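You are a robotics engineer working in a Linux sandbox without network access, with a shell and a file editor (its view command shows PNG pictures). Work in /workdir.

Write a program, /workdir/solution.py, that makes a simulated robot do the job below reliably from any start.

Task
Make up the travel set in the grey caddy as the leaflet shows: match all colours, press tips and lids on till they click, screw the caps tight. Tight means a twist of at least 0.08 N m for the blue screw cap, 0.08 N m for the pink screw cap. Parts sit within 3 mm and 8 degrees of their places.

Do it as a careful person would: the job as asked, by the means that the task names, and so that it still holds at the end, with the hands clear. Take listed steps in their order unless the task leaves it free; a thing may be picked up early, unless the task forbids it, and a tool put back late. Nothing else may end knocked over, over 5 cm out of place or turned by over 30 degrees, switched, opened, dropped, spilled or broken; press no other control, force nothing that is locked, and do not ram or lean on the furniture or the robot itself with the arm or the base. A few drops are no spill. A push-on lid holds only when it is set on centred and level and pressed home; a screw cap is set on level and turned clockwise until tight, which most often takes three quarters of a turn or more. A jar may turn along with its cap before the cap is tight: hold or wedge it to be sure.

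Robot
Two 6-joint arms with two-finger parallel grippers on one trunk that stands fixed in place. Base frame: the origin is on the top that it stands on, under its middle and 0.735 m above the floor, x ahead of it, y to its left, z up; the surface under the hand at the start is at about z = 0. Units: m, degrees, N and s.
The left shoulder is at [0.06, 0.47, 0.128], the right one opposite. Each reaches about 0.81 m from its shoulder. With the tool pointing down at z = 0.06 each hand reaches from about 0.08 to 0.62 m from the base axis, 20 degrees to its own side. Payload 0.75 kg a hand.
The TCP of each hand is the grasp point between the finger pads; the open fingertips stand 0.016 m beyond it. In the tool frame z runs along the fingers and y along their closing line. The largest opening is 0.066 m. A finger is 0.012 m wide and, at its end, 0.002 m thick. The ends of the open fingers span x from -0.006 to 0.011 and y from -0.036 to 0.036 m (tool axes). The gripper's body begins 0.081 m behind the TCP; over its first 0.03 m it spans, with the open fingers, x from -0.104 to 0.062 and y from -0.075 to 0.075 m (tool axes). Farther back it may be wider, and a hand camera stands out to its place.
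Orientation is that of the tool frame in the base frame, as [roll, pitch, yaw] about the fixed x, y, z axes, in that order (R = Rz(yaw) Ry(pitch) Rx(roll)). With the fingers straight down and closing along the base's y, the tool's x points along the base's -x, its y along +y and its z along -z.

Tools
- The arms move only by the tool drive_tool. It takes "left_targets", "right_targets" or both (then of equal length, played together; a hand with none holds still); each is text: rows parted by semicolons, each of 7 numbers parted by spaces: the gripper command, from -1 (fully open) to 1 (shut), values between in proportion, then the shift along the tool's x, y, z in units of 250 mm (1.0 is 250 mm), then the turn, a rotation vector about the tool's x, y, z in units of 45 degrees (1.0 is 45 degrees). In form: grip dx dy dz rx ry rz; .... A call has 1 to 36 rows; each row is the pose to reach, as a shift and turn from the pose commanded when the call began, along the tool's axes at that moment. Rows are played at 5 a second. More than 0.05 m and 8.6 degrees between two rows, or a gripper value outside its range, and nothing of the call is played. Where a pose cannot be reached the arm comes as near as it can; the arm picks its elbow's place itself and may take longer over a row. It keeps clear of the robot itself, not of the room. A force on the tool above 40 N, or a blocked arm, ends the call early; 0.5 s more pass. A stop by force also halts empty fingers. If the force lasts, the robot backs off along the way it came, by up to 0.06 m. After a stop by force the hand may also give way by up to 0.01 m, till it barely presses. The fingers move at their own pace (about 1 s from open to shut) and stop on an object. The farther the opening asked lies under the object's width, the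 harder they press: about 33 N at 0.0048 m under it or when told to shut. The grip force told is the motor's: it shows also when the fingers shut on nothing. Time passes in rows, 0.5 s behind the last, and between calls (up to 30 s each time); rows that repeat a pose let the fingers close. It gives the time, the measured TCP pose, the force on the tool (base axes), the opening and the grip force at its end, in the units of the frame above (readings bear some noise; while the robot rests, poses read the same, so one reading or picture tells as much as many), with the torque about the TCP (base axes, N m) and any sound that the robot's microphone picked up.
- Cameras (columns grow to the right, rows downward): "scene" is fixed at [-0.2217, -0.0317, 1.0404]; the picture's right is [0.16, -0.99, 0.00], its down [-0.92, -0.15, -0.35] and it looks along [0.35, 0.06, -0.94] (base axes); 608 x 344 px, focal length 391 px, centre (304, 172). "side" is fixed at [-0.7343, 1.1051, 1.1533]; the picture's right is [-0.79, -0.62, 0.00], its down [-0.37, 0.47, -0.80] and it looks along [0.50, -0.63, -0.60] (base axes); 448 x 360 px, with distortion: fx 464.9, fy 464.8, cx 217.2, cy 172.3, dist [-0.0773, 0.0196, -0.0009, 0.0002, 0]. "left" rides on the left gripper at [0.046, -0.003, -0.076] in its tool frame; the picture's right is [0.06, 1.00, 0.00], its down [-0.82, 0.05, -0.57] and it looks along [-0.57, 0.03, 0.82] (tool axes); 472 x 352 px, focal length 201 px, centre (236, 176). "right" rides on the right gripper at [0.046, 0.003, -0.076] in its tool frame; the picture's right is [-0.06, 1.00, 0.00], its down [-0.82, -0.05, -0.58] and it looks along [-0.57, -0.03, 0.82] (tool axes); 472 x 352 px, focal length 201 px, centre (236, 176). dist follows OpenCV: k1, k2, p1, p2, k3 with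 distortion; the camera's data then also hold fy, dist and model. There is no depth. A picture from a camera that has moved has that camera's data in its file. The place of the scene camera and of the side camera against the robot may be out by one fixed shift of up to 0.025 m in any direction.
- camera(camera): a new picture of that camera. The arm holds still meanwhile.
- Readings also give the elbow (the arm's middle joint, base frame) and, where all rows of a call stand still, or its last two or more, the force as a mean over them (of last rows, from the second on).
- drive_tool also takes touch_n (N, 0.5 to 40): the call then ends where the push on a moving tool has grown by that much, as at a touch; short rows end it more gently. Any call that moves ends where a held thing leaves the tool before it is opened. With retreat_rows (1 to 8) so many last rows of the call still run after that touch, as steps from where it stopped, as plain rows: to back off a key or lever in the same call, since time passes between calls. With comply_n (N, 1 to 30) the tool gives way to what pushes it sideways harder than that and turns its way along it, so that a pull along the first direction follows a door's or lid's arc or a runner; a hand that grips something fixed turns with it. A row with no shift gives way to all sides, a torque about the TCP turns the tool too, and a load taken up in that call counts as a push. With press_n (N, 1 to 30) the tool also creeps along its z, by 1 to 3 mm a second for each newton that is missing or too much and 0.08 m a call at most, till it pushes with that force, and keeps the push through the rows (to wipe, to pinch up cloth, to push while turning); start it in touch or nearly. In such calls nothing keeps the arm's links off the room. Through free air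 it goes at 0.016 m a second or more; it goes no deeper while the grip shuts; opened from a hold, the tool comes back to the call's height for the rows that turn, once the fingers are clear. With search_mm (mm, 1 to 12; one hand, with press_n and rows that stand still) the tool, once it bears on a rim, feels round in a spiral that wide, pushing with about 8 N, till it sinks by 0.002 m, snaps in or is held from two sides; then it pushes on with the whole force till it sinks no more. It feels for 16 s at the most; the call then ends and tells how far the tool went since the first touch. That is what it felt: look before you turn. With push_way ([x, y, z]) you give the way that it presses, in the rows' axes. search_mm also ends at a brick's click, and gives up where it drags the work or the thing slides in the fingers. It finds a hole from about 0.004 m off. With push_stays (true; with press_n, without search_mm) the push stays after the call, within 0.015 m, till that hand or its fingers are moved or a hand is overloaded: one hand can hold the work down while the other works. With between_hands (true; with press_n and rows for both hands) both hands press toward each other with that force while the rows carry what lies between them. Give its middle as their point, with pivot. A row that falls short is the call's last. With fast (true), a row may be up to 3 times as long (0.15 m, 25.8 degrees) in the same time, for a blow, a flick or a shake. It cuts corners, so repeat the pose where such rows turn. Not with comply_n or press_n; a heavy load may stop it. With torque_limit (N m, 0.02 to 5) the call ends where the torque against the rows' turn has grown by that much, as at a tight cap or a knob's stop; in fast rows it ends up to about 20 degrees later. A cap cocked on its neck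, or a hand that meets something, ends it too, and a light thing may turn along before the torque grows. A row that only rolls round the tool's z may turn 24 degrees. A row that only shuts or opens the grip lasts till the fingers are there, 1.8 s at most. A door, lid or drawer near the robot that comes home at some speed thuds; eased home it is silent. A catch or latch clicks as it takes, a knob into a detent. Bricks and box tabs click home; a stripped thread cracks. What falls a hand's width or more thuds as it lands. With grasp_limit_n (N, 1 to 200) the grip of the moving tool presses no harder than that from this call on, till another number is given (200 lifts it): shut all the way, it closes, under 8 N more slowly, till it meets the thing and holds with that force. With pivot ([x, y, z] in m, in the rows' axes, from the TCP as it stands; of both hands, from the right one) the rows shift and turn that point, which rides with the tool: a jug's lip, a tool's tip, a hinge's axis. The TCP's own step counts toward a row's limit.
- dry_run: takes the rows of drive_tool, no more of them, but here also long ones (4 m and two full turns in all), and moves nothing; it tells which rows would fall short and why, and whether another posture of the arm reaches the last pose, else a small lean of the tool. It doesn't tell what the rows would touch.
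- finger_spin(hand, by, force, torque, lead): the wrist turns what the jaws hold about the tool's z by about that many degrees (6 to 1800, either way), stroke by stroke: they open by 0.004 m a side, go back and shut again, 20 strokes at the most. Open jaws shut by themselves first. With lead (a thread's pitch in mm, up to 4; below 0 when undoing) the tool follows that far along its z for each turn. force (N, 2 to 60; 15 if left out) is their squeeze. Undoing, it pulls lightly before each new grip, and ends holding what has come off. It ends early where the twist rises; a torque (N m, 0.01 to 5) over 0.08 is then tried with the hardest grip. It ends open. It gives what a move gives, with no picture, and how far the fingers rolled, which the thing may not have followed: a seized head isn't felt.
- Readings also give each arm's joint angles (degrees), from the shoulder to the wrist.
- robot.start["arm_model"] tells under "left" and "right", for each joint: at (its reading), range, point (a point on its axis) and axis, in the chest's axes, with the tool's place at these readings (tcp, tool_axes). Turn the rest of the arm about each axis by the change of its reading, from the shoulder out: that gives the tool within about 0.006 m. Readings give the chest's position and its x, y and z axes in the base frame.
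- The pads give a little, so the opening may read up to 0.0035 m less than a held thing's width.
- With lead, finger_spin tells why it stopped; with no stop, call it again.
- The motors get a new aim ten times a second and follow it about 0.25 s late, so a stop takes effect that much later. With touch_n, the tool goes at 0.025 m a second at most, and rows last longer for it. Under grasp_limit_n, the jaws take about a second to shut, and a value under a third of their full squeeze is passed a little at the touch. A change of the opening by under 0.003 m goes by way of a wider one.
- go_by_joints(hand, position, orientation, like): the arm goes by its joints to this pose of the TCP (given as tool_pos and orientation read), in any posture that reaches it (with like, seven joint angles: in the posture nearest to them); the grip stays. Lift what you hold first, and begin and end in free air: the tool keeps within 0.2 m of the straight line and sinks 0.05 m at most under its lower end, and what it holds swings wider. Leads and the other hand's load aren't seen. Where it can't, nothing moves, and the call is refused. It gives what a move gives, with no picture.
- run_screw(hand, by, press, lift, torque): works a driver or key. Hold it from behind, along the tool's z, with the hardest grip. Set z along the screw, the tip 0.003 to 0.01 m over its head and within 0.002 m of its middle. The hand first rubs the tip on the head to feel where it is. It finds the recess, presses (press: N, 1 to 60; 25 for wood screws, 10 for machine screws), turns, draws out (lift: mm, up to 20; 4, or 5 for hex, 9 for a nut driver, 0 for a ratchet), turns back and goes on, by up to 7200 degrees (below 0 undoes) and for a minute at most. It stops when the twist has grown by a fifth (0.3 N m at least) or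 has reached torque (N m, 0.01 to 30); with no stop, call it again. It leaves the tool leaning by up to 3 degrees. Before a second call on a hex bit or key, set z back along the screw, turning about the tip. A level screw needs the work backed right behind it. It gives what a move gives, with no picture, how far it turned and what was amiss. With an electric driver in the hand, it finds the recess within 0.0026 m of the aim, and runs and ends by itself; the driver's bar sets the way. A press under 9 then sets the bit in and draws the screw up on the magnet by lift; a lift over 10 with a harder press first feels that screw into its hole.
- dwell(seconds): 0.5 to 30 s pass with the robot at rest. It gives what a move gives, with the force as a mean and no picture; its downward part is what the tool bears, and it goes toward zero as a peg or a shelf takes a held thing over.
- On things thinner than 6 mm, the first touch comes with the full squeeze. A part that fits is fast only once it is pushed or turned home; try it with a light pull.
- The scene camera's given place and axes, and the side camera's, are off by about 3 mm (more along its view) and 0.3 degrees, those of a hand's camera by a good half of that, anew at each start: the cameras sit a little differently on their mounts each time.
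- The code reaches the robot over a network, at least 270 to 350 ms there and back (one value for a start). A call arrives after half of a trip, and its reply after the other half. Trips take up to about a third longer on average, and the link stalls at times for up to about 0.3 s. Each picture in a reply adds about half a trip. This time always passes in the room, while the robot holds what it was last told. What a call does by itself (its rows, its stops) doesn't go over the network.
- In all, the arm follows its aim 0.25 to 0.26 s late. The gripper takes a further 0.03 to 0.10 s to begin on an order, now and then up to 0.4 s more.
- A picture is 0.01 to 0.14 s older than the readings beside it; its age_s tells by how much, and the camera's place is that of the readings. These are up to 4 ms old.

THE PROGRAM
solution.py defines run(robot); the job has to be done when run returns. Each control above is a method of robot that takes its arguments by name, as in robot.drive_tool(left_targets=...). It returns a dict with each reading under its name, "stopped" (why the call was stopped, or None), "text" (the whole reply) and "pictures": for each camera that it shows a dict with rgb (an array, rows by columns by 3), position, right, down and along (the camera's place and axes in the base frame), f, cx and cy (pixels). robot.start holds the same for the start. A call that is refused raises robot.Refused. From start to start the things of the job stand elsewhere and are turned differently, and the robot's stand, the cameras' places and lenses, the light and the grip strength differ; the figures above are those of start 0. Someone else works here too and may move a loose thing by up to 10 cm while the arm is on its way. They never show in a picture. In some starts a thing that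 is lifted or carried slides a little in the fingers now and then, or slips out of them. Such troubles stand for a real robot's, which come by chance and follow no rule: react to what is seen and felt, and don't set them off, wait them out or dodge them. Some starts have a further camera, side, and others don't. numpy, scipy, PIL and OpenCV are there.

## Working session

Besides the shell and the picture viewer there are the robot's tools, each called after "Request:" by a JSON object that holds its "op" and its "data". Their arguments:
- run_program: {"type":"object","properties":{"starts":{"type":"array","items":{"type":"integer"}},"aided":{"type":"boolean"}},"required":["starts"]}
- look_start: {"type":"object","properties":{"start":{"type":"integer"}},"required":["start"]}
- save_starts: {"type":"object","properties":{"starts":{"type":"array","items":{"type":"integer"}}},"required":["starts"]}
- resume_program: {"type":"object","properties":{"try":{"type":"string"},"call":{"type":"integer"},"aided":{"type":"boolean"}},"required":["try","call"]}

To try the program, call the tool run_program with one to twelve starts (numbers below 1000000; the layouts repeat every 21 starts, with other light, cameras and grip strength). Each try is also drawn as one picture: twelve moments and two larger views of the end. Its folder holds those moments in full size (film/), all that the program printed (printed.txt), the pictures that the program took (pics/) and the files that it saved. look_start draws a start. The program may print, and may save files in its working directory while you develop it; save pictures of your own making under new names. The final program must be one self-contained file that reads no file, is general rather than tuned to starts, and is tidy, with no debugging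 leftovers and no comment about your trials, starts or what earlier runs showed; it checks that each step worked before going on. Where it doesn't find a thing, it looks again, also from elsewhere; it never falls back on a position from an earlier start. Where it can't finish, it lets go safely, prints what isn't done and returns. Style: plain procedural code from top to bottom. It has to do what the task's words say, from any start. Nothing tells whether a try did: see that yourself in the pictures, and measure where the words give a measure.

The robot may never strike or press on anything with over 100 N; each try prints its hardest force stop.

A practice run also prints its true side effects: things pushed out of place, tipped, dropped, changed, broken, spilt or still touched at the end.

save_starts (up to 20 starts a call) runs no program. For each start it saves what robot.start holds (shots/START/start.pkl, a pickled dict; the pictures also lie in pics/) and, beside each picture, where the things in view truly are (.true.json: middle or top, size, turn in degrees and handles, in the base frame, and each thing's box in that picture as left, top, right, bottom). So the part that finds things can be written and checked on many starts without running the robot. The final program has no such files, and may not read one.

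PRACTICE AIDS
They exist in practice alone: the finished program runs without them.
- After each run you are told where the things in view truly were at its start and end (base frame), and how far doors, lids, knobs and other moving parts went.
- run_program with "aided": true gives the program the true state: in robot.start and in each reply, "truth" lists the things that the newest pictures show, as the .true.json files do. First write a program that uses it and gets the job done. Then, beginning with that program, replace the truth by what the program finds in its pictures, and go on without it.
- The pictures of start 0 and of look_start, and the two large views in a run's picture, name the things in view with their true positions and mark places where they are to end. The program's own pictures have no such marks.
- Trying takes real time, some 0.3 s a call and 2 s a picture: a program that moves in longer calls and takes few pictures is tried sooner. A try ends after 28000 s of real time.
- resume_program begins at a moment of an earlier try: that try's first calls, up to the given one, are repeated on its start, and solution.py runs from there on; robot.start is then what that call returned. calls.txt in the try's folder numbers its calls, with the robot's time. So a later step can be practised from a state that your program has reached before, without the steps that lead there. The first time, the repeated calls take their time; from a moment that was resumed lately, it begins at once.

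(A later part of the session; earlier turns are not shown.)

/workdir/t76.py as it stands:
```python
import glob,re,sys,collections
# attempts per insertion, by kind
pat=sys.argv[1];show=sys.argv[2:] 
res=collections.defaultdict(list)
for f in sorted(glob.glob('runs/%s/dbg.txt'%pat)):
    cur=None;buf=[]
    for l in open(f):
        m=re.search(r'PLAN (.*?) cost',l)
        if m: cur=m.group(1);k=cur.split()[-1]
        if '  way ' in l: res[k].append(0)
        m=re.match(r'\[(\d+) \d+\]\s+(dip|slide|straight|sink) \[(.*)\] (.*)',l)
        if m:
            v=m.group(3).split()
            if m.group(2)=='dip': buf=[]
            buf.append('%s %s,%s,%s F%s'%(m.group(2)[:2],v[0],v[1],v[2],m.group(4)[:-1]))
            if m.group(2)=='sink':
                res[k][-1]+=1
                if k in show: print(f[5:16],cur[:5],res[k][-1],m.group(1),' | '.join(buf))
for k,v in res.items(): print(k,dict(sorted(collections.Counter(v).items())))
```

```bash
cd /workdir && sed -n 1,345p src/7_handle.py
```

```text
# ---------------------------------------------------------------- keeping track

# Per part: what it goes into or onto, where it sits there, and how far that lies under the mouth.
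SEATS = {'blue bottle': ('caddy', (*POCKETS['blue bottle'], 8), 20), 'pink bottle': ('caddy', (*POCKETS['pink bottle'], 8), 20),
         'blue tip': ('blue bottle', (0, 0, 59), 7), 'pink tip': ('pink bottle', (0, 0, 59), 7),
         'blue cap': ('blue bottle', (0, 0, 55), 13.5), 'pink cap': ('pink bottle', (0, 0, 55), 13.5),
         'case': ('caddy', (*POCKETS['case'], 22), 6),
         'green lid': ('case', (*WELLS['green lid'], 9), 8), 'white lid': ('case', (*WELLS['white lid'], 9), 8),
         'mirror': ('caddy', (*POCKETS['mirror'], 10), 18), 'applicator': ('caddy', (*POCKETS['applicator'], 8), 20)}
SNAPPING = ('tip', 'lid')
SEARCH_GRID = np.mgrid[0:0.37:0.18, -0.425:0.43:0.17, 0:1].reshape(3, -1).T

# How each part stands: 'lost', 'loose', 'started' (in its seat, but not home or not fast) or 'done'.
status = {}


def seat_of(name):
    host, spot, _ = SEATS[name]
    return place[host] @ shift(*np.array(spot) * MM)


def turn_in_seat(name):
    """The nearest turn about its axis with which the part fits its seat."""
    angle, step = heading(inverse(seat_of(name)) @ place[name]), SYMMETRY.get(kind(name), 0) * DEG
    return np.round(angle / step) * step if step else angle


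def move_with_riders(name, frame):
    for rider, (host, _, _) in SEATS.items():
        if host == name and status[rider] in ('started', 'done'):
            move_with_riders(rider, frame @ inverse(place[name]) @ place[rider])
    place[name] = pose(Rotation.from_matrix(frame[:3, :3]).as_matrix(), frame[:3, 3])


def refit_caddy(view, riders=()):
    """Finds the caddy again, near its place or wherever it has got to; tells whether it showed."""
    before, trials = place['caddy'], []
    for afar in (False, True):
        if afar:
            found = trials[0]['share'] < 0.65 and caddy_in(view, least=0.35)
            if not found:
                break
            move_with_riders('caddy', found['pose'])
        level = upright(raised(place['caddy'], -place['caddy'][Z, 3]))
        trials.append(fit('caddy', level, [view], (3, 3, 1, 0.4, 0.4, 2), start=place['caddy'], reaches=(8, 5, 3, 2, 1.5), riders=riders))
        dbg('  caddy', afar, trials[-1]['share'], trials[-1]['count'], trials[-1]['move'])
    found = max(trials, key=lambda trial: trial['count'])
    shown = (found['share'] - 0.4) * found['count'] > 7
    session['astray'] = not shown and (session['astray'] or found['total'] > 60)
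    move_with_riders('caddy', found['pose'] if shown else before)
    return shown


def sight_seat(name, view):
    """Finds the caddy and, within the play of its pocket, what the part goes onto; tells whether they showed."""
    hosts = {SEATS[name][0]} - {'caddy'}
    if not refit_caddy(view, hosts):
        return False
    for host in hosts:
        found = fit(host, seat_of(host) @ turn(Z, turn_in_seat(host)), [view], (0.25, 0.25, 0.1, 0.5, 0.5, 0.5), reaches=(4, 3, 2, 1.5))
        dbg('  host', host, found['share'], found['count'], found['move'])
        move_with_riders(host, found['pose'])
    return True


def height_in_seat(name, view):
    """How far above home the part stands in its seat; None if it doesn't show there."""
    if name not in session['offered'] or status.get(SEATS[name][0], 'done') != 'done' or not sight_seat(name, view):
        return None
    seat = seat_of(name) @ turn(Z, turn_in_seat(name))
    if edge_on(name, seat, view):
        return None
    sliding = kind(name) not in ('cap', *SNAPPING)
    sway = 2 if sliding else 0.7
    trials = [fit(name, raised(seat, height * MM), [view], (0.4, 0.4, 1.5, sway, sway, 0.6), reaches=(3, 2, 1.5))
              for height in np.arange(0, 0.75 * SEATS[name][2], 3)]
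    found = max(trials, key=lambda trial: trial['count'] * trial['share'])
    if sliding and found['count'] * found['share'] < 1.3 * trials[0]['count'] * trials[0]['share'] + 4:
        found = trials[0]
    free = fit(name, found['pose'], [view], (3, 3, 3, 6, 6, 6), centre_of(name, found['pose']), reaches=(6, 4, 3, 2, 1.5))
    dbg('  in seat', name, found['share'], found['count'], 'free', free['count'], free['move'], offset(found['pose'], seat) / [MM, MM, MM, DEG, DEG, DEG])
    frame = found['pose']
    shown = found['share'] > (0.55 if sliding else 0.4) and found['count'] > 8 and free['count'] < 1.4 * found['count'] + 8
    if kind(name) == 'tip':
        # A bare neck has much the outline of a tip, but its bore is dark and it lacks the nozzle.
        (bore, rim), weight = ring_tones(view, raised(seat, 7 * MM), (2.5, 6.2), all_but(name))
        gain, area = coverage(name, seat, [view], [evidence(view, name)])
        frame = frame if shown else raised(seat, 2 * MM)
        shown = (np.median(rim) - np.median(bore) < 0.31 if weight else shown) and gain > -0.6 * area - 8
        dbg('  bare', np.median(rim) - np.median(bore), weight, gain, area)
    if not shown:
        return None
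    move_with_riders(name, frame)
    return frame[Z, 3] - seat[Z, 3]


def judge(name, view, leeway=3.5):
    """Sets the part's status if it shows in its seat; tells whether it does."""
    height = height_in_seat(name, view)
    if height is not None:
        home_will_do = kind(name) not in ('cap', *SNAPPING)
        status[name] = 'done' if name in session['fast'] or home_will_do and height < leeway * MM else 'started'
    return height is not None


def convincing(found):
    return bool(found) and found['share'] > max(0.5, 0.95 - found['filled']) and found['filled'] > 0.2 and found['count'] > 12


def review(name, view):
    """Brings a loose part's place up to date as far as this view shows it; tells whether it lay as thought."""
    frames = shift(*np.mgrid[-10:11:2, -10:11:2, 0:1].reshape(3, -1) * MM) @ place[name]
    starts = place[name], frames[coverage(name, frames, [view], [evidence(view, name)], 3)[0].argmax()]
    trials = [fit(name, frame, [view], (3, 3, 1, 0.5, 0.5, 2), centre_of(name, frame), reaches=(4, 3, 2, 1.5)) for frame in starts]
    found = trials[0] if trials[0]['share'] > 0.65 else max(trials, key=lambda trial: trial['count'])
    dbg('  review', name, found['share'], found['count'], offset(found['pose'], place[name])[:3] / MM)
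    if trials[0]['total'] < 12:
        return True
    if found['share'] > 0.45:
        place[name] = found['pose']
        return True
    found = locate(name, [view])
    if convincing(found):
        place[name] = found['pose']
    else:
        status[name] = 'lost'
    return False


def review_around(point, view):
    """Reviews the loose parts near the point; tells whether they all lay as thought."""
    held = arms[view['hand']]['part']
    near = [name for name in SEATS if status[name] == 'loose' and name != held and length((place[name][:3, 3] - point)[:2]) < 0.13]
    return all([review(name, view) for name in near])


def mirror_by_corners(view, expected, track):
    """Edge-on, the held mirror is a strip with a step in tone at each corner; these tell how it sits within its plane."""
    def corners(frames):
        local = mapped(inverse(view['camera']) @ frames, np.array([(-24, 0, 0), (24, 0, 0), (24, 0, 58), (-24, 0, 58)]) * MM)
        at = pixels(view, local)
        picks = np.stack([at[..., 1].argmin(-1), length(local).argmin(-1), at[..., 1].argmax(-1)], -1)
        return np.take_along_axis(at, picks[..., None], -2)

    rows = np.arange(len(view['rgb']))
    line = np.c_[np.interp(rows, *corners(expected).T[::-1]), rows]
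    tones = sum(sample(view['rgb'], line + [k, 0]) for k in (-1, 0, 1)) / 3
    drops = length(np.roll(tones, 1, 0) + np.roll(tones, 2, 0) - np.roll(tones, -1, 0) - np.roll(tones, -2, 0)) / 2
    steps = np.clip((drops - 16) / 16, 0, 1) * (drops >= np.roll(drops, 1)) * (drops > np.roll(drops, -1))
    nearby = (steps * np.exp(-((rows[:, None] - rows) / 2.2) ** 2)).max(1)
    moves = np.mgrid[-3.75:22:0.75, -8:8.1:0.8, -24:24.1:1.2].reshape(3, -1)
    frames = track @ shift(moves[0] * MM, 0, moves[1] * MM) @ turn(Y, moves[2] * DEG) @ inverse(track) @ expected
    ends = corners(frames)[..., 1]
    crossed = (np.interp(ends[:, 1:] - 5, rows, np.cumsum(steps)) - np.interp(ends[:, :2] + 6, rows, np.cumsum(steps))).clip(0).sum(1)
    oddness = np.log1p((moves.T / [3, 1.2, 2.5]) ** 2).sum(1)
    merit = np.interp(ends, rows, nearby).sum(1) - 0.5 * crossed - 0.17 * oddness + 0.45 * (oddness < 0.01)
    dbg('  corners', moves[:, merit.argmax()], merit.max(), np.interp(ends[merit.argmax()], rows, nearby), crossed[merit.argmax()])
    return frames[merit.argmax()]


def refit_held(hand, view, way=-UP, slides=(3, 6, 9), swings=()):
    """Follows the held part. It may have slid this way or turned in the fingers, but that counts only if it fits far better."""
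    arm = arms[hand]
    name, expected, across = arm['part'], view['tool'] @ arm['anchor'], view['tool'][:3, Y]
    pivot = view['tool'] @ shift(PAD_MIDDLE, 0, 0.011)
    way = unit(way - across * (way @ across))
    track = pose(np.c_[way, across, np.cross(way, across)], pivot[:3, 3])
    if edge_on(name, expected, view):
        expected, slides, swings = mirror_by_corners(view, expected, track), (), ()
        arm['anchor'] = inverse(view['tool']) @ expected
    best = fit(name, expected, [view], (0.3, 0.3, 0.1, 0.1, 0.2, 0.3), pivot, reaches=(3, 2, 1.5))
    dbg('  held', name, best['share'], best['count'], best['move'])
    slid = [fit(name, shift(*way * slide * MM) @ expected, [view], (2, 0.3, 0.3, 0.1, 0.2, 0.3), track, reaches=(4, 3, 2, 1.5))
            for slide in slides]
    swung = [fit(name, expected, [view], (2, 0.3, 4, 0.2, 6, 1), pivot, pivot @ turn(Y, swing * DEG) @ inverse(pivot) @ best['pose'], (7, 5, 3, 2, 1.5))
             for swing in swings]
    axle = pose(expected[:3, :3], pivot[:3, 3])
    rolled = [fit(name, expected, [view], (0.5, 0.3, 0.3, 0.3, 0.3, 5), axle, axle @ turn(Z, roll * DEG) @ inverse(axle) @ expected, (7, 5, 3, 2, 1.5))
              for roll in (-8, 0, 8) if name == 'case']
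    for trials, least, better in ((slid, 0.5, 1.3), (rolled, 0.4, 1.1), (swung, 0.72, 1.3)):
        found = max(trials, key=lambda trial: trial['count'] * trial['share'], default=best)
        if found['share'] > least and found['count'] > better * best['count'] + 5:
            dbg('  SLID', found['share'], found['count'], offset(found['pose'], expected) / [MM, MM, MM, DEG, DEG, DEG])
            best, arm['anchor'] = found, inverse(view['tool']) @ found['pose']
    place[name], arm['hold'] = best['pose'], inverse(view['tool']) @ best['pose']


def sideways(hand):
    """The level direction along the finger pads."""
    return unit(np.cross(tool_pose(hand)[:3, Y], UP))


def side_looks(hand, tool):
    """Views from either side of a tool pose, which itself has the mirror edge-on."""
    for side in (1, -1):
        goal = overhead(hand, tool @ shift(y=0.05 * side), arms[hand]['opening'])
        if within_range(goal) and plan_path(hand, arms[hand]['q'], goal, arms[hand]['opening']):
            travel(hand, goal)
            yield look(hand)


def look_at(point, taken):
    """A new view of the point, or None if no hand gets there."""
    for hand, q in viewpoints(point, taken)[:4]:
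        try:
            park(other_hand(hand))
            travel(hand, q, OPEN)
            stay(hand)
            return look(hand)
        except Trouble:
            continue
    return None


def hunt_caddy():
    last, views = place['caddy'][:3, 3], []
    for point in [last] * 3 + sorted(SEARCH_GRID, key=lambda point: length(point - last)):
        view = look_at(point, views)
        if view and refit_caddy(view):
            return
        views += [view] * bool(view)
    raise Trouble('the caddy is not to be seen')


def hunt(name):
    """Looks for a lost part from several sides: first round where it last was, then all over the table."""
    last = middle_of(name, dropped(name, place[name])) if name in place else place['caddy'][:3, 3]
    points = [last] * 3 + sorted(SEARCH_GRID, key=lambda point: length(point - last))
    views, checked = [], [last]
    while points:
        point = points.pop(0)
        view = look_at(point, views)
        if not view:
            continue
        views.append(view)
        if length(point - place['caddy'][:3, 3]) < 0.15 and judge(name, view):
            return
        review_around(point, view)
        found = locate(name, views)
        dbg('  hunt', name, point / MM, found and (middle_of(name, found['pose']) / MM, found['share'], found['filled'], found['count'], found['views']))
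        if convincing(found) and found['views'] > 1:
            place[name], status[name] = found['pose'], 'loose'
            session['fast'].discard(name)
            session['offered'].discard(name)
            return
        if found and found['share'] > 0.35 and length(middle_of(name, found['pose']) - checked).min() > 0.03:
            checked.append(middle_of(name, found['pose']))
            points[:0] = checked[-1:] * 2
    raise Trouble('the %s is not to be seen' % name)


# ---------------------------------------------------------------- handling parts

# Per kind of part, on its way in: its tilt, how far its low edge starts short of the wall, how far that edge stands out,
# the push against the wall, how deep it is led then, the least depth at which it is truly in, and where its corner points.
ENTRIES = {'bottle': (9, 2.2, 16, 1.0, 5, 15, 45), 'tip': (13, 1.6, 4.2, 0.7, 5, 3, 0), 'cap': (5, -1.2, 11, 0.5, 8, 4.7, 0),
           'case': (7, 2.5, 33, 1.0, 5, 3.3, 45), 'lid': (7, -2, 14.5, 0.9, 5, 3.5, 0),
           'mirror': (13, 4.2, 22.6, 0.9, 5, 10, 25), 'applicator': (12, 2, 5.9, 0.8, 5, 13, 0)}
ENTRY_UNITS = np.array([DEG, MM, MM, 1, MM, MM, DEG])
CAP_PINCH, CAP_OPENING, CAP_STEP = (-2.5, 21, 8, 23), 0.034, 24 * DEG
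# A cap is tight when it resists by this much more than it does while running down its thread.
TIGHT_TWIST = 0.095


def grasp_pose(name, plan):
    return place[name] @ inverse(hold_of(plan['pinch'], plan['slant'], plan['spin']))


def between_pads(name, hold, plan):
    """A part's pose in the tool once the pads have squared it up."""
    pinch = np.array([plan['pinch'][0], 0, plan['pinch'][1]]) * MM
    own = rotated(inverse(hold), [0, 1, 0]) * [1, 1, 0]
    if kind(name) in ('bottle', 'mirror'):
        own = np.round(own)
    twist = np.cross(rotated(hold, unit(own)), [0, 1, 0])
    return nudged(hold @ shift(*pinch), np.r_[0, -mapped(hold, pinch)[Y], 0, twist]) @ shift(*-pinch)


def sight_part(name, views):
    """Finds the part again in the close views on the way to it; those from before it has moved are dropped."""
    if status[name] == 'started':
        seen = any([height_in_seat(name, view) is not None for view in views])
    else:
        found = fit_loose(name, place[name], views, (7, 5, 3, 2, 1.5))
        if len(views) > 1 and name != 'mirror':
            kept = fit(name, found['pose'], views[-1:], (0.5, 0.5, 0.5, 0.2, 0.2, 0.5), centre_of(name, found['pose']), reaches=(3, 2, 1.5))
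            latest = fit_loose(name, found['pose'], views[-1:], (9, 7, 5, 3, 2, 1.5))
            if latest['count'] > 1.35 * kept['count'] + 8:
                dbg('  MOVED', kept['count'], latest['count'])
                found, views[:] = latest, views[-1:]
        dbg('  loose', name, found['share'], found['count'], offset(found['pose'], place[name]) / [MM, MM, MM, DEG, DEG, DEG], 'tilt', lean(found['pose']) / DEG)
        seen = found['share'] > 0.4
        place[name] = found['pose'] if seen else place[name]
    if not seen:
        status[name] = 'lost'
        raise Trouble('the %s is not where it was' % name)


def shut_on(name, plan):
    """Shuts the fingers; where they catch a wider rim under the place meant, they try again a little higher."""
    hand = plan['hand']
    arm = arms[hand]
    stay(hand, 0.0)
    if arm['width'] / MM > plan['pinch'][3] + 1.5 and kind(name) in ('tip', 'case'):
        dbg('  gripped', arm['width'] / MM)
        stay(hand, plan['opening'])
        glide(hand, raised(tool_pose(hand), 0.002))
        sight_part(name, [look(hand)])
        stay(hand, 0.0)
    dbg('  gripped', arm['width'] / MM)
    if not -4 < arm['width'] / MM - plan['pinch'][3] < 1.5 or arm['width'] < 0.3 * MM:
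        status[name] = 'lost'
        if arm['width'] < MM:
            session['offered'].discard(name)
        raise Trouble('the fingers have missed the %s' % name)
    hold = between_pads(name, inverse(tool_pose(hand)) @ place[name], plan)
    dbg('  hold', offset(hold, hold_of(plan['pinch'], plan['slant'], plan['spin'])) / [MM, MM, MM, DEG, DEG, DEG])
    arm.update(part=name, hold=hold, anchor=hold, grip=arm['width'], origin=place[name])


def grip(name, plan):
    """Closes in on the part, looking again at each stage, and shuts the fingers on it."""
    hand, planned = plan['hand'], grasp_pose(name, plan)
    session['tried'].append((name, planned))
    park(other_hand(hand))
    travel(hand, overhead(hand, planned @ shift(z=-0.04), plan['opening']), plan['opening'])
    view = look(hand)
    if length(place[name][:3, 3] - place['caddy'][:3, 3]) < 0.14:
        refit_caddy(view)
    if not review_around(place[name][:3, 3], view):
        raise Trouble('things near the %s have moved' % name)
    views = list(side_looks(hand, planned @ shift(z=-0.04))) if name == 'mirror' else []
    travel(hand, joints_for(hand, grasp_pose(name, plan) @ shift(z=-0.04)))
    for back in (0.016, 0):
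        views.append(look(hand))
        sight_part(name, views)
        change = offset(grasp_pose(name, plan), planned)
        if length(change[:3]) > 0.015 or length(change[3:]) > 12 * DEG:
            raise Trouble('the %s lies otherwise than it seemed' % name)
        glide(hand, grasp_pose(name, plan) @ shift(z=-back))
    trim(hand, grasp_pose(name, plan), [PAD_MIDDLE, 0, 0.012], 0.9 * MM, 3)
    if touching(hand):
        glide(hand, raised(tool_pose(hand), 0.001), free=False)
```

```bash
cd /workdir && sed -n 346,681p src/7_handle.py
```

```text
    sight_part(name, views + [look(hand)])
    if arms[hand]['push'] > 9 or length((grasp_pose(name, plan) - tool_pose(hand))[:3, 3]) > 0.006:
        raise Trouble('the fingers do not get round the %s' % name)
    shut_on(name, plan)


def open_up(hand, opening):
    follow(hand, arms[hand]['q'][None], free=False)
    arms[hand]['part'] = None
    stay(hand, opening)


def let_go(hand, opening):
    open_up(hand, opening)
    glide(hand, raised(tool_pose(hand), 0.04))


def set_down(hand, goal):
    """Leaves the held part at the goal."""
    arm = arms[hand]
    name = arm['part']
    travel(hand, overhead(hand, raised(goal, 0.025) @ inverse(arm['hold']), arm['width']))
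    view = look(hand)
    refit_held(hand, view)
    if not review_around(goal[:3, 3], view) and distance(mapped(goal, SHAPES[name]['hull']), all_but(name, 'table', *HOLDERS), 0.02).min() < 0.02:
        raise Trouble('the place for the %s is taken' % name)
    travel(hand, joints_for(hand, raised(goal, 0.025) @ inverse(arm['hold'])))
    glide(hand, raised(goal, 0.008) @ inverse(arm['hold']), 0.04)
    for level in (4, 0.5, -1.5, -3):
        bear(hand, raised(goal, level * MM), -UP, 2)
        dbg('  down', offset(place[name], goal) / [MM, MM, MM, DEG, DEG, DEG], arm['push'])
        if arm['push'] > max(level, 2.5):
            break
    let_go(hand, min(arm['width'] + 0.012, OPEN))
    place[name] = goal
    session['offered'].discard(name)
    review(name, look(hand))


def mouth_of(name, plan):
    return shift(*plan.get('aside', ())) @ seat_of(name) @ shift(z=SEATS[name][2] * MM) @ turn(Z, plan['turn'])


def sunk(name):
    return seat_of(name)[Z, 3] + SEATS[name][2] * MM - place[name][Z, 3]


def leaning(mouth, way, back, height, tilt):
    return nudged(mouth, np.r_[height * UP - back * way, tilt * np.cross(UP, way)])


def outward(hand, point):
    """The level direction in which the arm is stiffest."""
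    return unit((point - SHOULDER[hand]) * [1, 1, 0])


def ways_in(name, plan):
    """Directions in which the part may lean on its way in, the best first."""
    hand, mouth = plan['hand'], mouth_of(name, plan)
    tilt, back, *_, corner = ENTRIES[kind(name)] * ENTRY_UNITS
    stiff = outward(hand, mouth[:3, 3])
    if corner:
        ways = rotated(turn(Z, np.array([corner, -corner, np.pi + corner, np.pi - corner])), mouth[:3, X])
    else:
        ways = rotated(turn(Z, np.arange(0, 360, 30) * DEG), stiff)
    seated = raised(mouth, -SEATS[name][2] * MM)
    tools = np.array([[leaning(mouth, way, back, height, tilt) for height in (0.02, 0.001)] + [seated] for way in ways]) @ inverse(arms[hand]['hold'])
    costs = comfort(hand, tools, arms[hand]['width'], all_but(name), 3) + 2 * (1 - abs(ways @ stiff)) - 0.3 * ways @ stiff * (-1 if kind(name) == 'lid' else 1)
    if not np.isfinite(costs).any():
        raise Trouble('the %s cannot go in as it is held' % name)
    return ways[np.argsort(costs)[:np.isfinite(costs).sum()]]


def hover(name, plan, way, height):
    """The tool pose that holds the part's low edge this high over the mouth."""
    tilt, back, reach = (ENTRIES[kind(name)] * ENTRY_UNITS)[:3]
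    return leaning(mouth_of(name, plan), way, back, reach * np.sin(tilt) + height, tilt) @ inverse(arms[plan['hand']]['hold'])


def sight_work(hand, swings=()):
    """Looks at the held part and at its seat; tells whether the seat showed."""
    arm, view = arms[hand], look(hand)
    name = arm['part']
    refit_held(hand, view, swings=swings)
    if kind(name) == 'cap' and view['camera'][Z, 3] > place[name][Z, 3] + 0.04 and wrong_way_round(name, place[name], [view], 0.45):
        arm.update({key: turned_over(name, arm[key]) for key in ('hold', 'anchor', 'origin')})
        raise Trouble('the %s is upside down' % name)
    shown = sight_seat(name, view)
    if session['astray']:
        raise Trouble('the caddy is not where it was')
    return shown


def come_down(name, plan, way):
    """Brings the part close over the mouth; tells whether it has met nothing on the way."""
    hand = plan['hand']
    for height in (0.013, 0.009, 0.005)[2 * (kind(name) != 'cap'):]:
        glide(hand, hover(name, plan, way, height), 0.04)
        if touching(hand):
            return False
    return True


def lead_in(name, plan, way):
    """Dips the part's low edge into the mouth, slides it to the wall, and straightens it on the way down."""
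    hand, mouth = plan['hand'], mouth_of(name, plan)
    tilt, back, _, strength, depth = (ENTRIES[kind(name)] * ENTRY_UNITS)[:5]
    slide, stiff = way * np.sign(back), outward(hand, mouth[:3, 3])
    push = strength * (slide + 1.2 * stiff * (slide @ stiff))
    dbg('  hover', rel(name, plan, way))
    for level in np.array([0, -1.5, -3]) * MM:
        bear(hand, leaning(mouth, way, back, level, tilt), -2 * UP, 2 if level else 3)
        dbg('  dip', rel(name, plan, way), arms[hand]['push'])
        if arms[hand]['push'] > 2.4:
            break
    bear(hand, leaning(mouth, way, 0, level, tilt), push - 2 * UP, 4)
    dbg('  slide', rel(name, plan, way), arms[hand]['push'])
    bear(hand, raised(mouth, level - 0.001), push - 2.5 * UP, 5)
    dbg('  straight', rel(name, plan, way), arms[hand]['push'])
    bear(hand, raised(mouth, -depth), 0.2 * push - UP, 3)
    dbg('  sink', rel(name, plan, way), arms[hand]['push'])


def lower(name, plan):
    """Takes the part on down toward its seat till it meets resistance."""
    hand, depth = plan['hand'], SEATS[name][2] * MM
    for level in np.r_[np.arange(sunk(name) + 0.005, depth - 0.002, 0.005), depth]:
        if kind(name) in ('cap', *SNAPPING) or arms[hand]['push'] > 6:
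            break
        bear(hand, raised(mouth_of(name, plan), -level), -(3 if level == depth else 1) * UP, 2)
        dbg('  lower', rel(name, plan), arms[hand]['push'])


def bottle_hangs_on(name, view):
    """Whether the cap has caught the thread after all, so that its bottle has come up with it."""
    bottle = SEATS[name][0]
    refit_held(view['hand'], view)
    sight_seat(name, view)
    hanging = place[name] @ shift(z=-(SEATS[name][1][Z] + 5) * MM)
    hanging = hanging @ turn(Z, heading(inverse(hanging) @ place[bottle]))
    stands = fit(bottle, place[bottle], [view], (0.4, 0.4, 0.2, 1, 1, 1), reaches=(4, 3, 2, 1.5))
    hangs = fit(bottle, hanging, [view], (0.4, 0.4, 0.7, 1.5, 1.5, 1.5), pose(position=place[name][:3, 3]), reaches=(4, 3, 2, 1.5))
    dbg('  hangs', hangs['share'], hangs['count'], 'stands', stands['share'], stands['count'])
    return hangs['share'] > 0.8 and hangs['count'] > 1.4 * stands['count'] + 4


def insert(name, plan):
    """Brings the held part over its seat and into it; further tries lean another way and aim a little aside."""
    hand = plan['hand']
    arm = arms[hand]
    over_nozzle = 0.017 * (kind(name) == 'cap')
    session['offered'].add(name)
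    for _ in range(2):
        before = place['caddy']
        travel(hand, overhead(hand, hover(name, plan, ways_in(name, plan)[0], 0.022 + over_nozzle), arm['width']))
        shown = sight_work(hand)
        if length(place['caddy'][:3, 3] - before[:3, 3]) < 0.012:
            break
    ways = ways_in(name, plan)
    dbg('  way', ways[0], outward(hand, seat_of(name)[:3, 3]))
    if sunk(name) < -0.04 - over_nozzle:
        travel(hand, joints_for(hand, hover(name, plan, ways[0], 0.02 + over_nozzle)))
    if not shown:
        glide(hand, hover(name, plan, ways[0], over_nozzle + 0.01))
        shown = sight_work(hand)
    for attempt, aside in enumerate((0, 0, 2, -2, 3.5, -3.5)):
        way, plan['aside'] = ways[attempt % 2 % len(ways)], sideways(hand) * aside * MM
        if over_nozzle and sunk(name) < -0.012:
            trim(hand, hover(name, plan, way, over_nozzle + 0.004), arm['hold'][:3, 3], 1.2 * MM)
        free = come_down(name, plan, way)
        if not sight_work(hand, (-14, 0, 14) * (attempt > 0)) and not shown:
            raise Trouble('the seat of the %s does not show' % name)
        if free:
            trim(hand, hover(name, plan, way, 0.004 if over_nozzle else 0.003), arm['hold'][:3, 3], 0.9 * MM)
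        early = (tool_pose(hand) - hover(name, plan, way, 0))[Z, 3]
        if not touching(hand):
            lead_in(name, plan, way)
        elif 0 < early < 0.008:
            dbg('  EARLY', early / MM, arm['push'])
            arm['anchor'] = arm['hold'] = inverse(tool_pose(hand)) @ raised(tool_pose(hand) @ arm['anchor'], -early)
        if sunk(name) > 2.5 * MM:
            lower(name, plan)
        if sunk(name) > ENTRIES[kind(name)][5] * MM or name in session['fast']:
            return
        glide(hand, raised(tool_pose(hand), max(sunk(name), 0) + 0.005))
        if over_nozzle and bottle_hangs_on(name, look(hand)):
            return bear(hand, raised(seat_of(name), 0.005) @ turn(Z, plan['turn']), -2 * UP, 5)
        if not ready(name):
            break
    raise Trouble('the %s does not go in' % name)


def press_home(name, plan):
    """Presses a tip or lid till it clicks, as hard as the arm is stiff enough for, lets go of the part and looks how it stands."""
    hand = plan['hand']
    status[name] = 'started'
    most = min(0.04 / length(give(hand, place[name], UP)[:3]), 29)
    for force in np.unique(np.minimum((7, 12, 18, 24, 29), most)):
        if kind(name) in SNAPPING and name not in session['fast']:
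            bear(hand, raised(mouth_of(name, plan), -sunk(name)), -force * UP, 3)
            dbg('  press', force, rel(name, plan), arms[hand]['push'])
    leeway = 3.5 if sunk(name) > (SEATS[name][2] - 3) * MM else 1.5
    let_go(hand, plan['release'])
    if not any(judge(name, view, leeway) for view in (side_looks(hand, tool_pose(hand)) if name == 'mirror' else [look(hand)])):
        status[name] = 'done' if name in session['fast'] else 'lost'


def deliver(name, aside=False):
    """Takes a loose part to its seat, or to a better place."""
    plan = plan_for(name, aside)
    dbg('PLAN', name, plan and {key: value for key, value in plan.items() if key != 'pinch'}, plan and plan['pinch'][:4], 'from', middle_of(name, place[name]) / MM, lean(place[name]) / DEG)
    if not plan:
        raise Trouble('no hand can take the %s' % name)
    hand = plan['hand']
    grip(name, plan)
    refit_held(hand, look(hand), sideways(hand), (-3, 3))
    glide(hand, raised(tool_pose(hand), 0.03))
    if 'stop' in plan:
        session['moved'].append(name)
        set_down(hand, plan['stop'] @ turn(Z, plan['turn']))
    else:
        insert(name, plan)
        press_home(name, plan)


def push_again(name):
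    """Grips a part that has stuck on its way in and pushes it on; if that fails, it is to be put in anew."""
    grasps = [grasp for hand in HANDS for grasp in grasps_of(name, place[name], hand, all_but(name), 2)]
    if not grasps:
        raise Trouble('no hand can take the %s' % name)
    plan = min(grasps, key=lambda grasp: grasp['cost'])
    grip(name, plan)
    plan.update(turn=turn_in_seat(name), release=plan['opening'])
    lower(name, plan)
    press_home(name, plan)
    if status[name] == 'started':
        status[name] = 'loose'


def free_arc(name):
    """The hand that can turn the cap farthest in one stroke, the cap's heading at the start, and the number of steps."""
    hold, best = hold_of(CAP_PINCH, 0, 0), (None, 0, 0)
    for hand in sorted(HANDS, key=parked):
        q = np.tile(joints_for(hand, upright(place[name]) @ inverse(hold)), (27, 1))
        q[:, 5] = -SIDE[hand] * np.linspace(-13, 13, 27) * CAP_STEP / 2
        tools = tool_pose(hand, q)
        good = comfort(hand, np.stack([tools, raised(tools, 0.04)], 1), CAP_OPENING, all_but(name, name.replace('cap', 'tip'))) < 5
        for first in np.flatnonzero(good):
            steps = (np.r_[good[first:], False].argmin() - 1) // 2
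            if steps > best[2] + 2 * (best[0] not in (None, hand)):
                best = hand, heading(tools[first] @ hold), steps
    return best


def twist_by(hand, axis, angle):
    """Turns the held cap clockwise about this upright axis while pressing it down."""
    cap = place[arms[hand]['part']]
    bear(hand, shift(*axis[:2], cap[Z, 3]) @ turn(Z, heading(cap) - angle), -5 * UP, int(np.ceil(abs(angle) / (8.1 * DEG))))
    dbg('  twist', heading(cap) / DEG, (place[arms[hand]['part']][:3, 3] - axis) / MM, arms[hand]['twist'], arms[hand]['push'], arms[hand]['width'] / MM)


def stroke(hand, steps, twists):
    """Turns the held cap on by so many steps; tells whether it has come tight."""
    arm = arms[hand]
    axis = place[arm['part']][:3, 3]
    for _ in range(steps):
        twist_by(hand, axis, CAP_STEP)
        tight = np.median(twists) + TIGHT_TWIST
        if arm['twist'] > tight - 0.02:
            twist_by(hand, axis, CAP_STEP / 3)
            if arm['twist'] > tight:
                return True
        twists.append(arm['twist'])
        if length((place[arm['part']][:3, 3] - axis)[:2]) > 0.004 or not within_range(arm['q'] + [0, 0, 0, 0, 0, -SIDE[hand] * 1.5 * CAP_STEP]):
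            break
    return False


def screw(name):
    """Turns a cap that sits on its neck, stroke by stroke, till it is tight."""
    hand, first, steps = free_arc(name)
    dbg('SCREW', name, hand, first / DEG, steps)
    if not hand:
        raise Trouble('no hand can turn the %s' % name)
    plan = {'hand': hand, 'pinch': CAP_PINCH, 'slant': 0, 'spin': 0, 'opening': CAP_OPENING}
    arm, twists = arms[hand], [0.06]
    place[name] = shift(*place[name][:3, 3]) @ turn(Z, first)
    grip(name, plan)
    for _ in range(int(np.ceil(60 / steps))):
        axis, start = place[name][:2, 3], arm['q'][5]
        tight = stroke(hand, steps, twists)
        if tight:
            break
        open_up(hand, CAP_OPENING)
        place[name] = shift(*axis, place[name][Z, 3]) @ turn(Z, first)
        back = np.r_[arm['aim'][:5], start]
        play(hand, rows_along(hand, [arm['aim'], back], 0.05, 22 * DEG) + [back], fast=True)
        glide(hand, grasp_pose(name, plan))
        trim(hand, grasp_pose(name, plan), [0, 0, 0.012], 0.9 * MM, 3)
        shut_on(name, plan)
    let_go(hand, CAP_OPENING)
    height = height_in_seat(name, look(hand))
    dbg('  tight', tight, height)
    if height is None:
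        status[name] = 'lost'
    if not tight or height is not None and height > 2.5 * MM:
        raise Trouble('the %s does not come tight' % name)
    session['fast'].add(name)
    status[name] = 'done'


def recover(hand):
    """Frees the hand after a trouble; a loose part that it still holds goes back to where it came from."""
    arm = arms[hand]
    name = arm['part']
    if name and status[name] == 'loose' and holding(hand):
        for back in (True, False):
            try:
                glide(hand, raised(tool_pose(hand), 0.03 * back))
                return set_down(hand, arm['origin'] if back else dropped(name, place[name]))
            except Trouble as trouble:
                dbg('  while putting back:', trouble)
                if not arm['part'] or not holding(hand):
                    break
    if name:
        status[name] = 'lost'
        place[name] = place[name] if holding(hand) else dropped(name, place[name])
    try:
        if arm['part'] or arm['opening'] == 0:
            arm['part'] = None
            stay(hand, min(arm['width'] + 0.012, OPEN))
        low = clearance(hand, arm['q'], arm['width'], {'table': pose()}, None, SAFE_HEIGHT)[0]
        if low < SAFE_HEIGHT - 0.01:
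            glide(hand, raised(tool_pose(hand), min(SAFE_HEIGHT - low, 0.04)))
    except Trouble as trouble:
        print(trouble)
```

```bash
cd /workdir && for k in 17 13; do echo == $k; grep "TROUBLE\|SLID\|EARLY\|MOVED\|pop\|thud\|crack\|REFUSED\|stopped\|PLAN" runs/023_start$k/dbg.txt | cut -c1-230 | head -60; done
```

```text
== 17
[48 66] PLAN blue bottle cost=2.27 hand=left slant=0.84 spin=4.71 opening=0.04 release=0.04 turn=0.00 (0 38 7 26) from [-9.9 278.0 13.6] 89.98
[100 159] PLAN pink bottle cost=0.09 hand=left slant=0.00 spin=4.71 opening=0.04 release=0.04 turn=0.00 (0 38 7 26) from [226.1 389.3 33.7] 0.16
[118 182]   SLID 0.80 96.24 [1.2 0.9 -4.2 0.1 -0.4 -0.0]
[134 204] PLAN blue tip cost=8.94 hand=left slant=-2.09 spin=3.14 opening=0.03 release=0.02 turn=0.00 stop=[331.1 352.5 9.4 104.0] (0 8 4 14.50) from [180.2 57.7 7.0] 104.06
[157 247] PLAN blue tip cost=3.83 hand=left slant=1.26 spin=0.00 opening=0.03 release=0.02 turn=5.76 (0 17 2 11) from [339.2 359.8 6.9] 104.11
[183 283] PLAN pink tip cost=0.23 hand=left slant=0.21 spin=0.00 opening=0.03 release=0.02 turn=0.26 (0 15.50 3 11) from [143.2 318.0 14.1] 0.09
[210 323] PLAN blue cap cost=0.28 hand=left slant=-0.21 spin=0.79 opening=0.04 release=0.03 turn=4.71 (0 21 8 23) from [32.4 315.6 14.0] 0.23
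[300 457] PLAN pink cap cost=0.01 hand=left slant=0.00 spin=0.00 opening=0.04 release=0.03 turn=4.19 (0 21 8 23) from [2.4 164.1 16.6] 0.07
[396 601] PLAN case cost=0.08 hand=right slant=0.21 spin=0.79 opening=0.04 release=0.03 turn=0.00 (18 14 2.50 24) from [21.0 -157.6 14.8] 9.25
[411 625]    > drive_tool heard: thud | stopped in row 12 (right hand): the held thing left the tool; the commanded pose is now the measured one
[411 625] TROUBLE case the right arm was stopped: stopped in row 12 (right hand): the held thing left the tool; the commanded pose is now the measured one
[425 644] PLAN case cost=1.14 hand=right slant=-0.21 spin=3.40 opening=0.04 release=0.03 turn=0.00 (-18 14 2.50 24) from [-15.9 -76.8 9.8] 0.23
[456 690] PLAN green lid cost=1.95 hand=right slant=0.21 spin=4.97 opening=0.05 release=0.04 turn=-2.62 (0 6.50 4 29) from [204.3 -304.8 14.1] 0.04
[483 729] PLAN white lid cost=10.40 hand=right slant=-0.42 spin=0.52 opening=0.05 release=0.04 turn=5.50 (0 6.50 4 29) from [93.5 -338.4 8.1] 9.04
[497 748]   SLID 0.66 31.50 [-0.1 -0.6 1.7 -0.0 -0.0 0.0]
[548 820]   EARLY 4.45 6.80
[549 821] TROUBLE white lid the white lid does not go in
[552 827]   SLID 0.56 27.00 [0.2 0.9 2.7 0.1 0.0 -0.0]
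[560 838] PLAN white lid cost=5.55 hand=right slant=-0.21 spin=0.26 opening=0.05 release=0.04 turn=3.67 (0 6.50 4 29) from [93.7 -338.6 12.8] 20.50
[571 849]   MOVED 30.02 50.28
[609 902]   SLID 0.80 62.39 [-2.0 2.5 0.7 21.2 19.8 1.9]
[609 902] TROUBLE white lid the right arm cannot reach there
[614 912]    > drive_tool stopped in row 4 (right hand): the force on the tool passed its limit at 60 N (the readings are from after the stop); the commanded pose is now the measured one
[614 912]   while putting back: the right arm was stopped: stopped in row 4 (right hand): the force on the tool passed its limit at 60 N (the readings are from after the stop); the commanded pose is now the measured one
[620 919]    > drive_tool stopped in row 3 (right hand): the force on the tool passed its limit at 46 N (the readings are from after the stop); the commanded pose is now the measured one
[620 919]   while putting back: the right arm was stopped: stopped in row 3 (right hand): the force on the tool passed its limit at 46 N (the readings are from after the stop); the commanded pose is now the measured one
[629 929] PLAN white lid cost=11.74 hand=right slant=-0.84 spin=2.62 opening=0.05 release=0.04 turn=-1.57 stop=[360.0 -420.0 0.0 0.0] (0 6.50 4 29) from [92.2 -337.5 12.5] 22.81
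[652 960] PLAN white lid cost=1.29 hand=right slant=0.00 spin=0.00 opening=0.05 release=0.04 turn=5.50 (0 6.50 4 29) from [359.1 -419.1 6.0] 0.28
[682 1000] PLAN mirror cost=0.02 hand=right slant=0.00 spin=3.14 opening=0.02 release=0.01 turn=0.00 (0 33 7 4) from [206.2 -246.5 36.5] 0.73
[720 1050] PLAN applicator cost=0.02 hand=left slant=0.00 spin=0.00 opening=0.03 release=0.02 turn=2.88 (0 36 6 12) from [205.3 175.2 37.1] 1.09
== 13
[48 68] PLAN blue bottle cost=4.37 hand=left slant=-0.84 spin=1.57 opening=0.04 release=0.04 turn=0.00 stop=[340.0 360.0 0.0 0.0] (0 34 4 26) from [274.3 224.6 31.4] 47.39
[60 112]    > drive_tool heard: thud | stopped in row 19 (left hand): the held thing left the tool; the commanded pose is now the measured one
[60 112] TROUBLE blue bottle the left arm was stopped: stopped in row 19 (left hand): the held thing left the tool; the commanded pose is now the measured one
[61 113] PLAN pink bottle cost=1.95 hand=left slant=-0.42 spin=4.71 opening=0.04 release=0.04 turn=-3.14 (0 38 7 26) from [135.0 367.6 34.5] 0.10
[74 132]    > drive_tool stopped in row 8 (left hand): the held thing left the tool; the commanded pose is now the measured one
[74 132] TROUBLE pink bottle the left arm was stopped: stopped in row 8 (left hand): the held thing left the tool; the commanded pose is now the measured one
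[88 151] PLAN blue bottle None None from [226.2 310.3 24.6] 90.23
[88 151] TROUBLE blue bottle no hand can take the blue bottle
[97 163] PLAN pink bottle cost=11.79 hand=left slant=-2.09 spin=1.57 opening=0.03 release=0.04 turn=1.57 stop=[334.7 398.8 13.0 90.0] (0 34 4 26) from [178.0 349.5 13.9] 89.95
[104 176] TROUBLE pink bottle the left arm was stopped: out of reach
[105 178] PLAN pink bottle cost=8.13 hand=left slant=2.09 spin=4.71 opening=0.03 release=0.04 turn=-4.71 stop=[334.7 398.8 13.0 90.0] (0 34 4 26) from [177.7 348.0 13.3] 89.89
[113 189] TROUBLE blue bottle the left arm was stopped: out of reach
[114 191] PLAN pink bottle cost=13.28 hand=left slant=2.09 spin=4.71 opening=0.03 release=0.04 turn=-4.71 stop=[334.7 398.8 13.0 90.0] (0 34 4 26) from [178.0 348.5 13.0] 89.96
[122 203] TROUBLE pink bottle the left arm was stopped: out of reach
[123 204] PLAN blue bottle None None from [227.2 310.7 23.0] 91.15
[123 204] TROUBLE blue bottle no hand can take the blue bottle
[124 206] PLAN pink bottle cost=14.01 hand=left slant=-1.88 spin=1.57 opening=0.03 release=0.04 turn=1.57 stop=[334.7 398.8 13.0 90.0] (0 34 4 26) from [178.1 348.5 13.1] 89.98
[149 243] PLAN pink bottle cost=2.15 hand=left slant=0.84 spin=4.71 opening=0.04 release=0.04 turn=0.00 (0 38 7 26) from [359.0 420.3 10.5] 89.82
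[161 264]    > drive_tool heard: thud, thud | stopped in row 14 (left hand): the held thing left the tool; the commanded pose is now the measured one
[161 264] TROUBLE pink bottle the left arm was stopped: stopped in row 14 (left hand): the held thing left the tool; the commanded pose is now the measured one
[162 265] PLAN blue bottle None None from [226.4 310.1 23.1] 91.34
[162 265] TROUBLE blue bottle no hand can take the blue bottle
[228 382] TROUBLE pink bottle the pink bottle is not to be seen
[228 382] PLAN blue bottle None None from [224.9 310.3 21.6] 90.92
[228 382] TROUBLE blue bottle no hand can take the blue bottle
[278 498] TROUBLE pink bottle the pink bottle is not to be seen
[278 498] PLAN case cost=0.54 hand=right slant=0.42 spin=3.14 opening=0.04 release=0.03 turn=0.00 (18 14 2.50 24) from [79.4 -291.7 15.3] 1.11
[310 544] PLAN green lid cost=1.21 hand=left slant=0.00 spin=3.14 opening=0.05 release=0.04 turn=-3.14 (0 6.50 4 29) from [242.0 62.1 4.3] 0.12
[342 592] PLAN white lid cost=0.23 hand=left slant=0.00 spin=0.00 opening=0.05 release=0.04 turn=0.00 (0 6.50 4 29) from [244.9 -55.4 6.4] 0.56
[346 598] TROUBLE white lid the white lid is not where it was
[353 607] PLAN white lid cost=1.09 hand=left slant=0.00 spin=1.57 opening=0.05 release=0.04 turn=-1.57 (0 6.50 4 29) from [249.8 0.7 4.5] 0.09
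[387 655] PLAN mirror cost=0.01 hand=right slant=0.00 spin=3.14 opening=0.02 release=0.01 turn=0.00 (0 33 7 4) from [218.9 -213.6 35.9] 0.69
[423 704] PLAN applicator cost=0.01 hand=left slant=0.00 spin=0.00 opening=0.03 release=0.02 turn=0.26 (0 36 6 12) from [208.7 227.1 37.0] 0.70
[436 727]    > drive_tool stopped in row 8 (left hand): the held thing left the tool; the commanded pose is now the measured one
[436 727] TROUBLE applicator the left arm was stopped: stopped in row 8 (left hand): the held thing left the tool; the commanded pose is now the measured one
[444 736] PLAN applicator cost=10.85 hand=left slant=1.68 spin=6.02 opening=0.02 release=0.02 turn=-6.02 stop=[357.0 400.7 6.0 90.0] (0 36 2 12) from [201.9 85.9 7.8] 90.04
[468 774] PLAN applicator cost=12.19 hand=left slant=-1.68 spin=3.14 opening=0.03 release=0.02 turn=0.00 stop=[357.0 400.7 6.0 90.0] (0 36 2 12) from [381.6 419.2 3.1] 90.32
[491 807] PLAN applicator cost=16.44 hand=left slant=1.47 spin=0.00 opening=0.03 release=0.02 turn=0.00 stop=[357.0 400.7 6.0 90.0] (0 36 2 12) from [380.4 421.2 2.9] 89.69
[514 840] PLAN applicator cost=22.03 hand=left slant=-1.47 spin=3.14 opening=0.03 release=0.02 turn=0.00 stop=[397.0 320.7 6.0 90.0] (0 36 2 12) from [378.5 423.1 3.5] 89.94
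[537 873] PLAN applicator cost=24.67 hand=left slant=1.47 spin=0.00 opening=0.03 release=0.02 turn=0.00 stop=[397.0 320.7 6.0 90.0] (0 36 2 12) from [421.4 338.3 2.7] 89.28
[560 908] PLAN applicator cost=28.45 hand=left slant=-1.47 spin=3.14 opening=0.03 release=0.02 turn=0.00 stop=[395.0 394.0 6.0 90.0] (0 36 2 12) from [417.4 344.3 2.9] 90.04
[582 941] PLAN applicator cost=33.39 hand=left slant=1.47 spin=0.00 opening=0.03 release=0.02 turn=0.00 stop=[435.0 314.0 6.0 90.0] (0 36 2 12) from [380.9 420.7 2.3] 89.25
[607 977] PLAN applicator cost=36.13 hand=left slant=1.47 spin=0.00 opening=0.03 release=0.02 turn=0.00 stop=[435.0 314.0 6.0 90.0] (0 36 2 12) from [418.4 340.7 3.1] 89.88
[629 1007] PLAN applicator cost=42.01 hand=left slant=-1.26 spin=3.14 opening=0.03 release=0.02 turn=0.00 stop=[414.8 310.5 6.0 90.0] (0 36 2 12) from [419.6 341.9 3.2] 89.87
[652 1041] PLAN applicator cost=45.25 hand=left slant=1.47 spin=0.00 opening=0.03 release=0.02 turn=0.00 stop=[414.8 310.5 6.0 90.0] (0 36 2 12) from [419.5 342.6 2.8] 88.85
[674 1073] PLAN applicator cost=52.20 hand=left slant=1.68 spin=0.00 opening=0.03 release=0.02 turn=0.00 stop=[357.0 439.3 6.0 90.0] (0 36 2 12) from [418.6 341.8 2.7] 90.07
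[697 1105] PLAN applicator cost=53.25 hand=left slant=1.68 spin=0.00 opening=0.03 release=0.02 turn=0.00 stop=[357.0 439.3 6.0 90.0] (0 36 2 12) from [378.0 417.4 2.6] 90.15
[711 1125] TROUBLE applicator the applicator has slipped out
[718 1133] PLAN applicator cost=6.10 hand=left slant=0.84 spin=0.00 opening=0.03 release=0.02 turn=6.02 (0 36 2 12) from [351.1 444.2 4.7] 90.04
[757 1189] PLAN blue bottle None None from [227.7 310.9 22.3] 90.90
[757 1189] TROUBLE blue bottle no hand can take the blue bottle
[822 1299] TROUBLE pink bottle the pink bottle is not to be seen
[822 1299] PLAN blue bottle None None from [224.3 309.0 21.1] 90.74
[822 1299] TROUBLE blue bottle no hand can take the blue bottle
[872 1406] TROUBLE pink bottle the pink bottle is not to be seen
[872 1406] PLAN blue bottle None None from [225.0 312.3 22.5] 90.71
[872 1406] TROUBLE blue bottle no hand can take the blue bottle
[922 1517] TROUBLE pink bottle the pink bottle is not to be seen
```

```bash
cd /workdir && export OMP_NUM_THREADS=1 OPENBLAS_NUM_THREADS=1; ls dev; python dev/t76.py '023_*' cap lid tip bottle case mirror applicator 2>&1 | tail -30 | cut -c1-200; cat dev/rec.py | head -80
```

```text
aid.py
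cadfit.py
collect1.py
dims.py
errfit.py
exp2.py
kin.py
last.py
off.py
rec.py
snap.py
topdown.py
x1.py
x2.py
x_body.py
x_close.py
python3.13: can't open file '/workdir/dev/t76.py': [Errno 2] No such file or directory


# ======== development only
import pickle as _pickle, time as _time, traceback as _tb
_out = []
_snap = {}
def _fmt(x):
    if isinstance(x, np.ndarray): return '[' + ' '.join('%.1f' % v for v in (x.ravel() if x.ndim < 2 else np.r_[x[:3, 3] * 1000, lean(x) / DEG])) + ']'
    if isinstance(x, float): return '%.2f' % x
    if isinstance(x, dict): return ' '.join('%s=%s' % (k, _fmt(v)) for k, v in x.items())
    if isinstance(x, (tuple, list)): return '(' + ' '.join(map(_fmt, x)) + ')'
    return str(x)
def dbg(*a):
    s = ' '.join(map(_fmt, a))
    if _out:
        print('[%d %.0f]' % (len(_out[1]) - 1, _out[2][0]), s, file=_out[0], flush=True)
    else:
        print(s)
def _slim(r):
    r = dict(r)
    if r.get('pictures'):
        r['pictures'] = {k: {a: b for a, b in p.items() if a != 'rgb'} for k, p in r['pictures'].items()}
    return r
class _Rec:
    def __init__(s, robot):
        s.r = robot; s.start = robot.start; s.Refused = robot.Refused
    def __getattr__(s, name):
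        def call(**k):
            try:
                r = getattr(s.r, name)(**k)
            except s.r.Refused as e:
                dbg('REFUSED', name, str(e)[:300]); _out[3].append((len(_out[1]), name, str(e))); raise
            _out[1].append((name, k, _slim(r)))
            if name == 'camera':
                _snap[len(_out[1]) - 1] = _pickle.loads(_pickle.dumps((place, status, arms)))
            _out[2][0] = r.get('t', _out[2][0])
            extra = [l for l in r['text'].split('\n') if l and not l.startswith(('left_', 'right_', 'chest', 't:', 'stops so far', 'right joints', 'left joints'))]
            if name != 'camera' and (extra or r['stopped']) and not (name == 'dry_run' and 'short' not in r['text']):
                dbg('   >', name, ' | '.join(extra)[:400])
            return r
        return call
_job = run
def run(robot):
    _out[:] = [open('dbg.txt', 'w'), [('start', {}, dict(robot.start))], [0.0], []]
    t0, c0 = _time.time(), _time.process_time()
    try:
        (globals().get('experiment') or _job)(_Rec(robot))
    except Exception:
        dbg(_tb.format_exc()); print(_tb.format_exc()[-600:])
    dbg('real %.0f cpu %.0f' % (_time.time() - t0, _time.process_time() - c0))
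    _pickle.dump(_snap, open('snap.pkl', 'wb'))
    _pickle.dump((_out[1], _out[3]), open('log.pkl', 'wb'))
```

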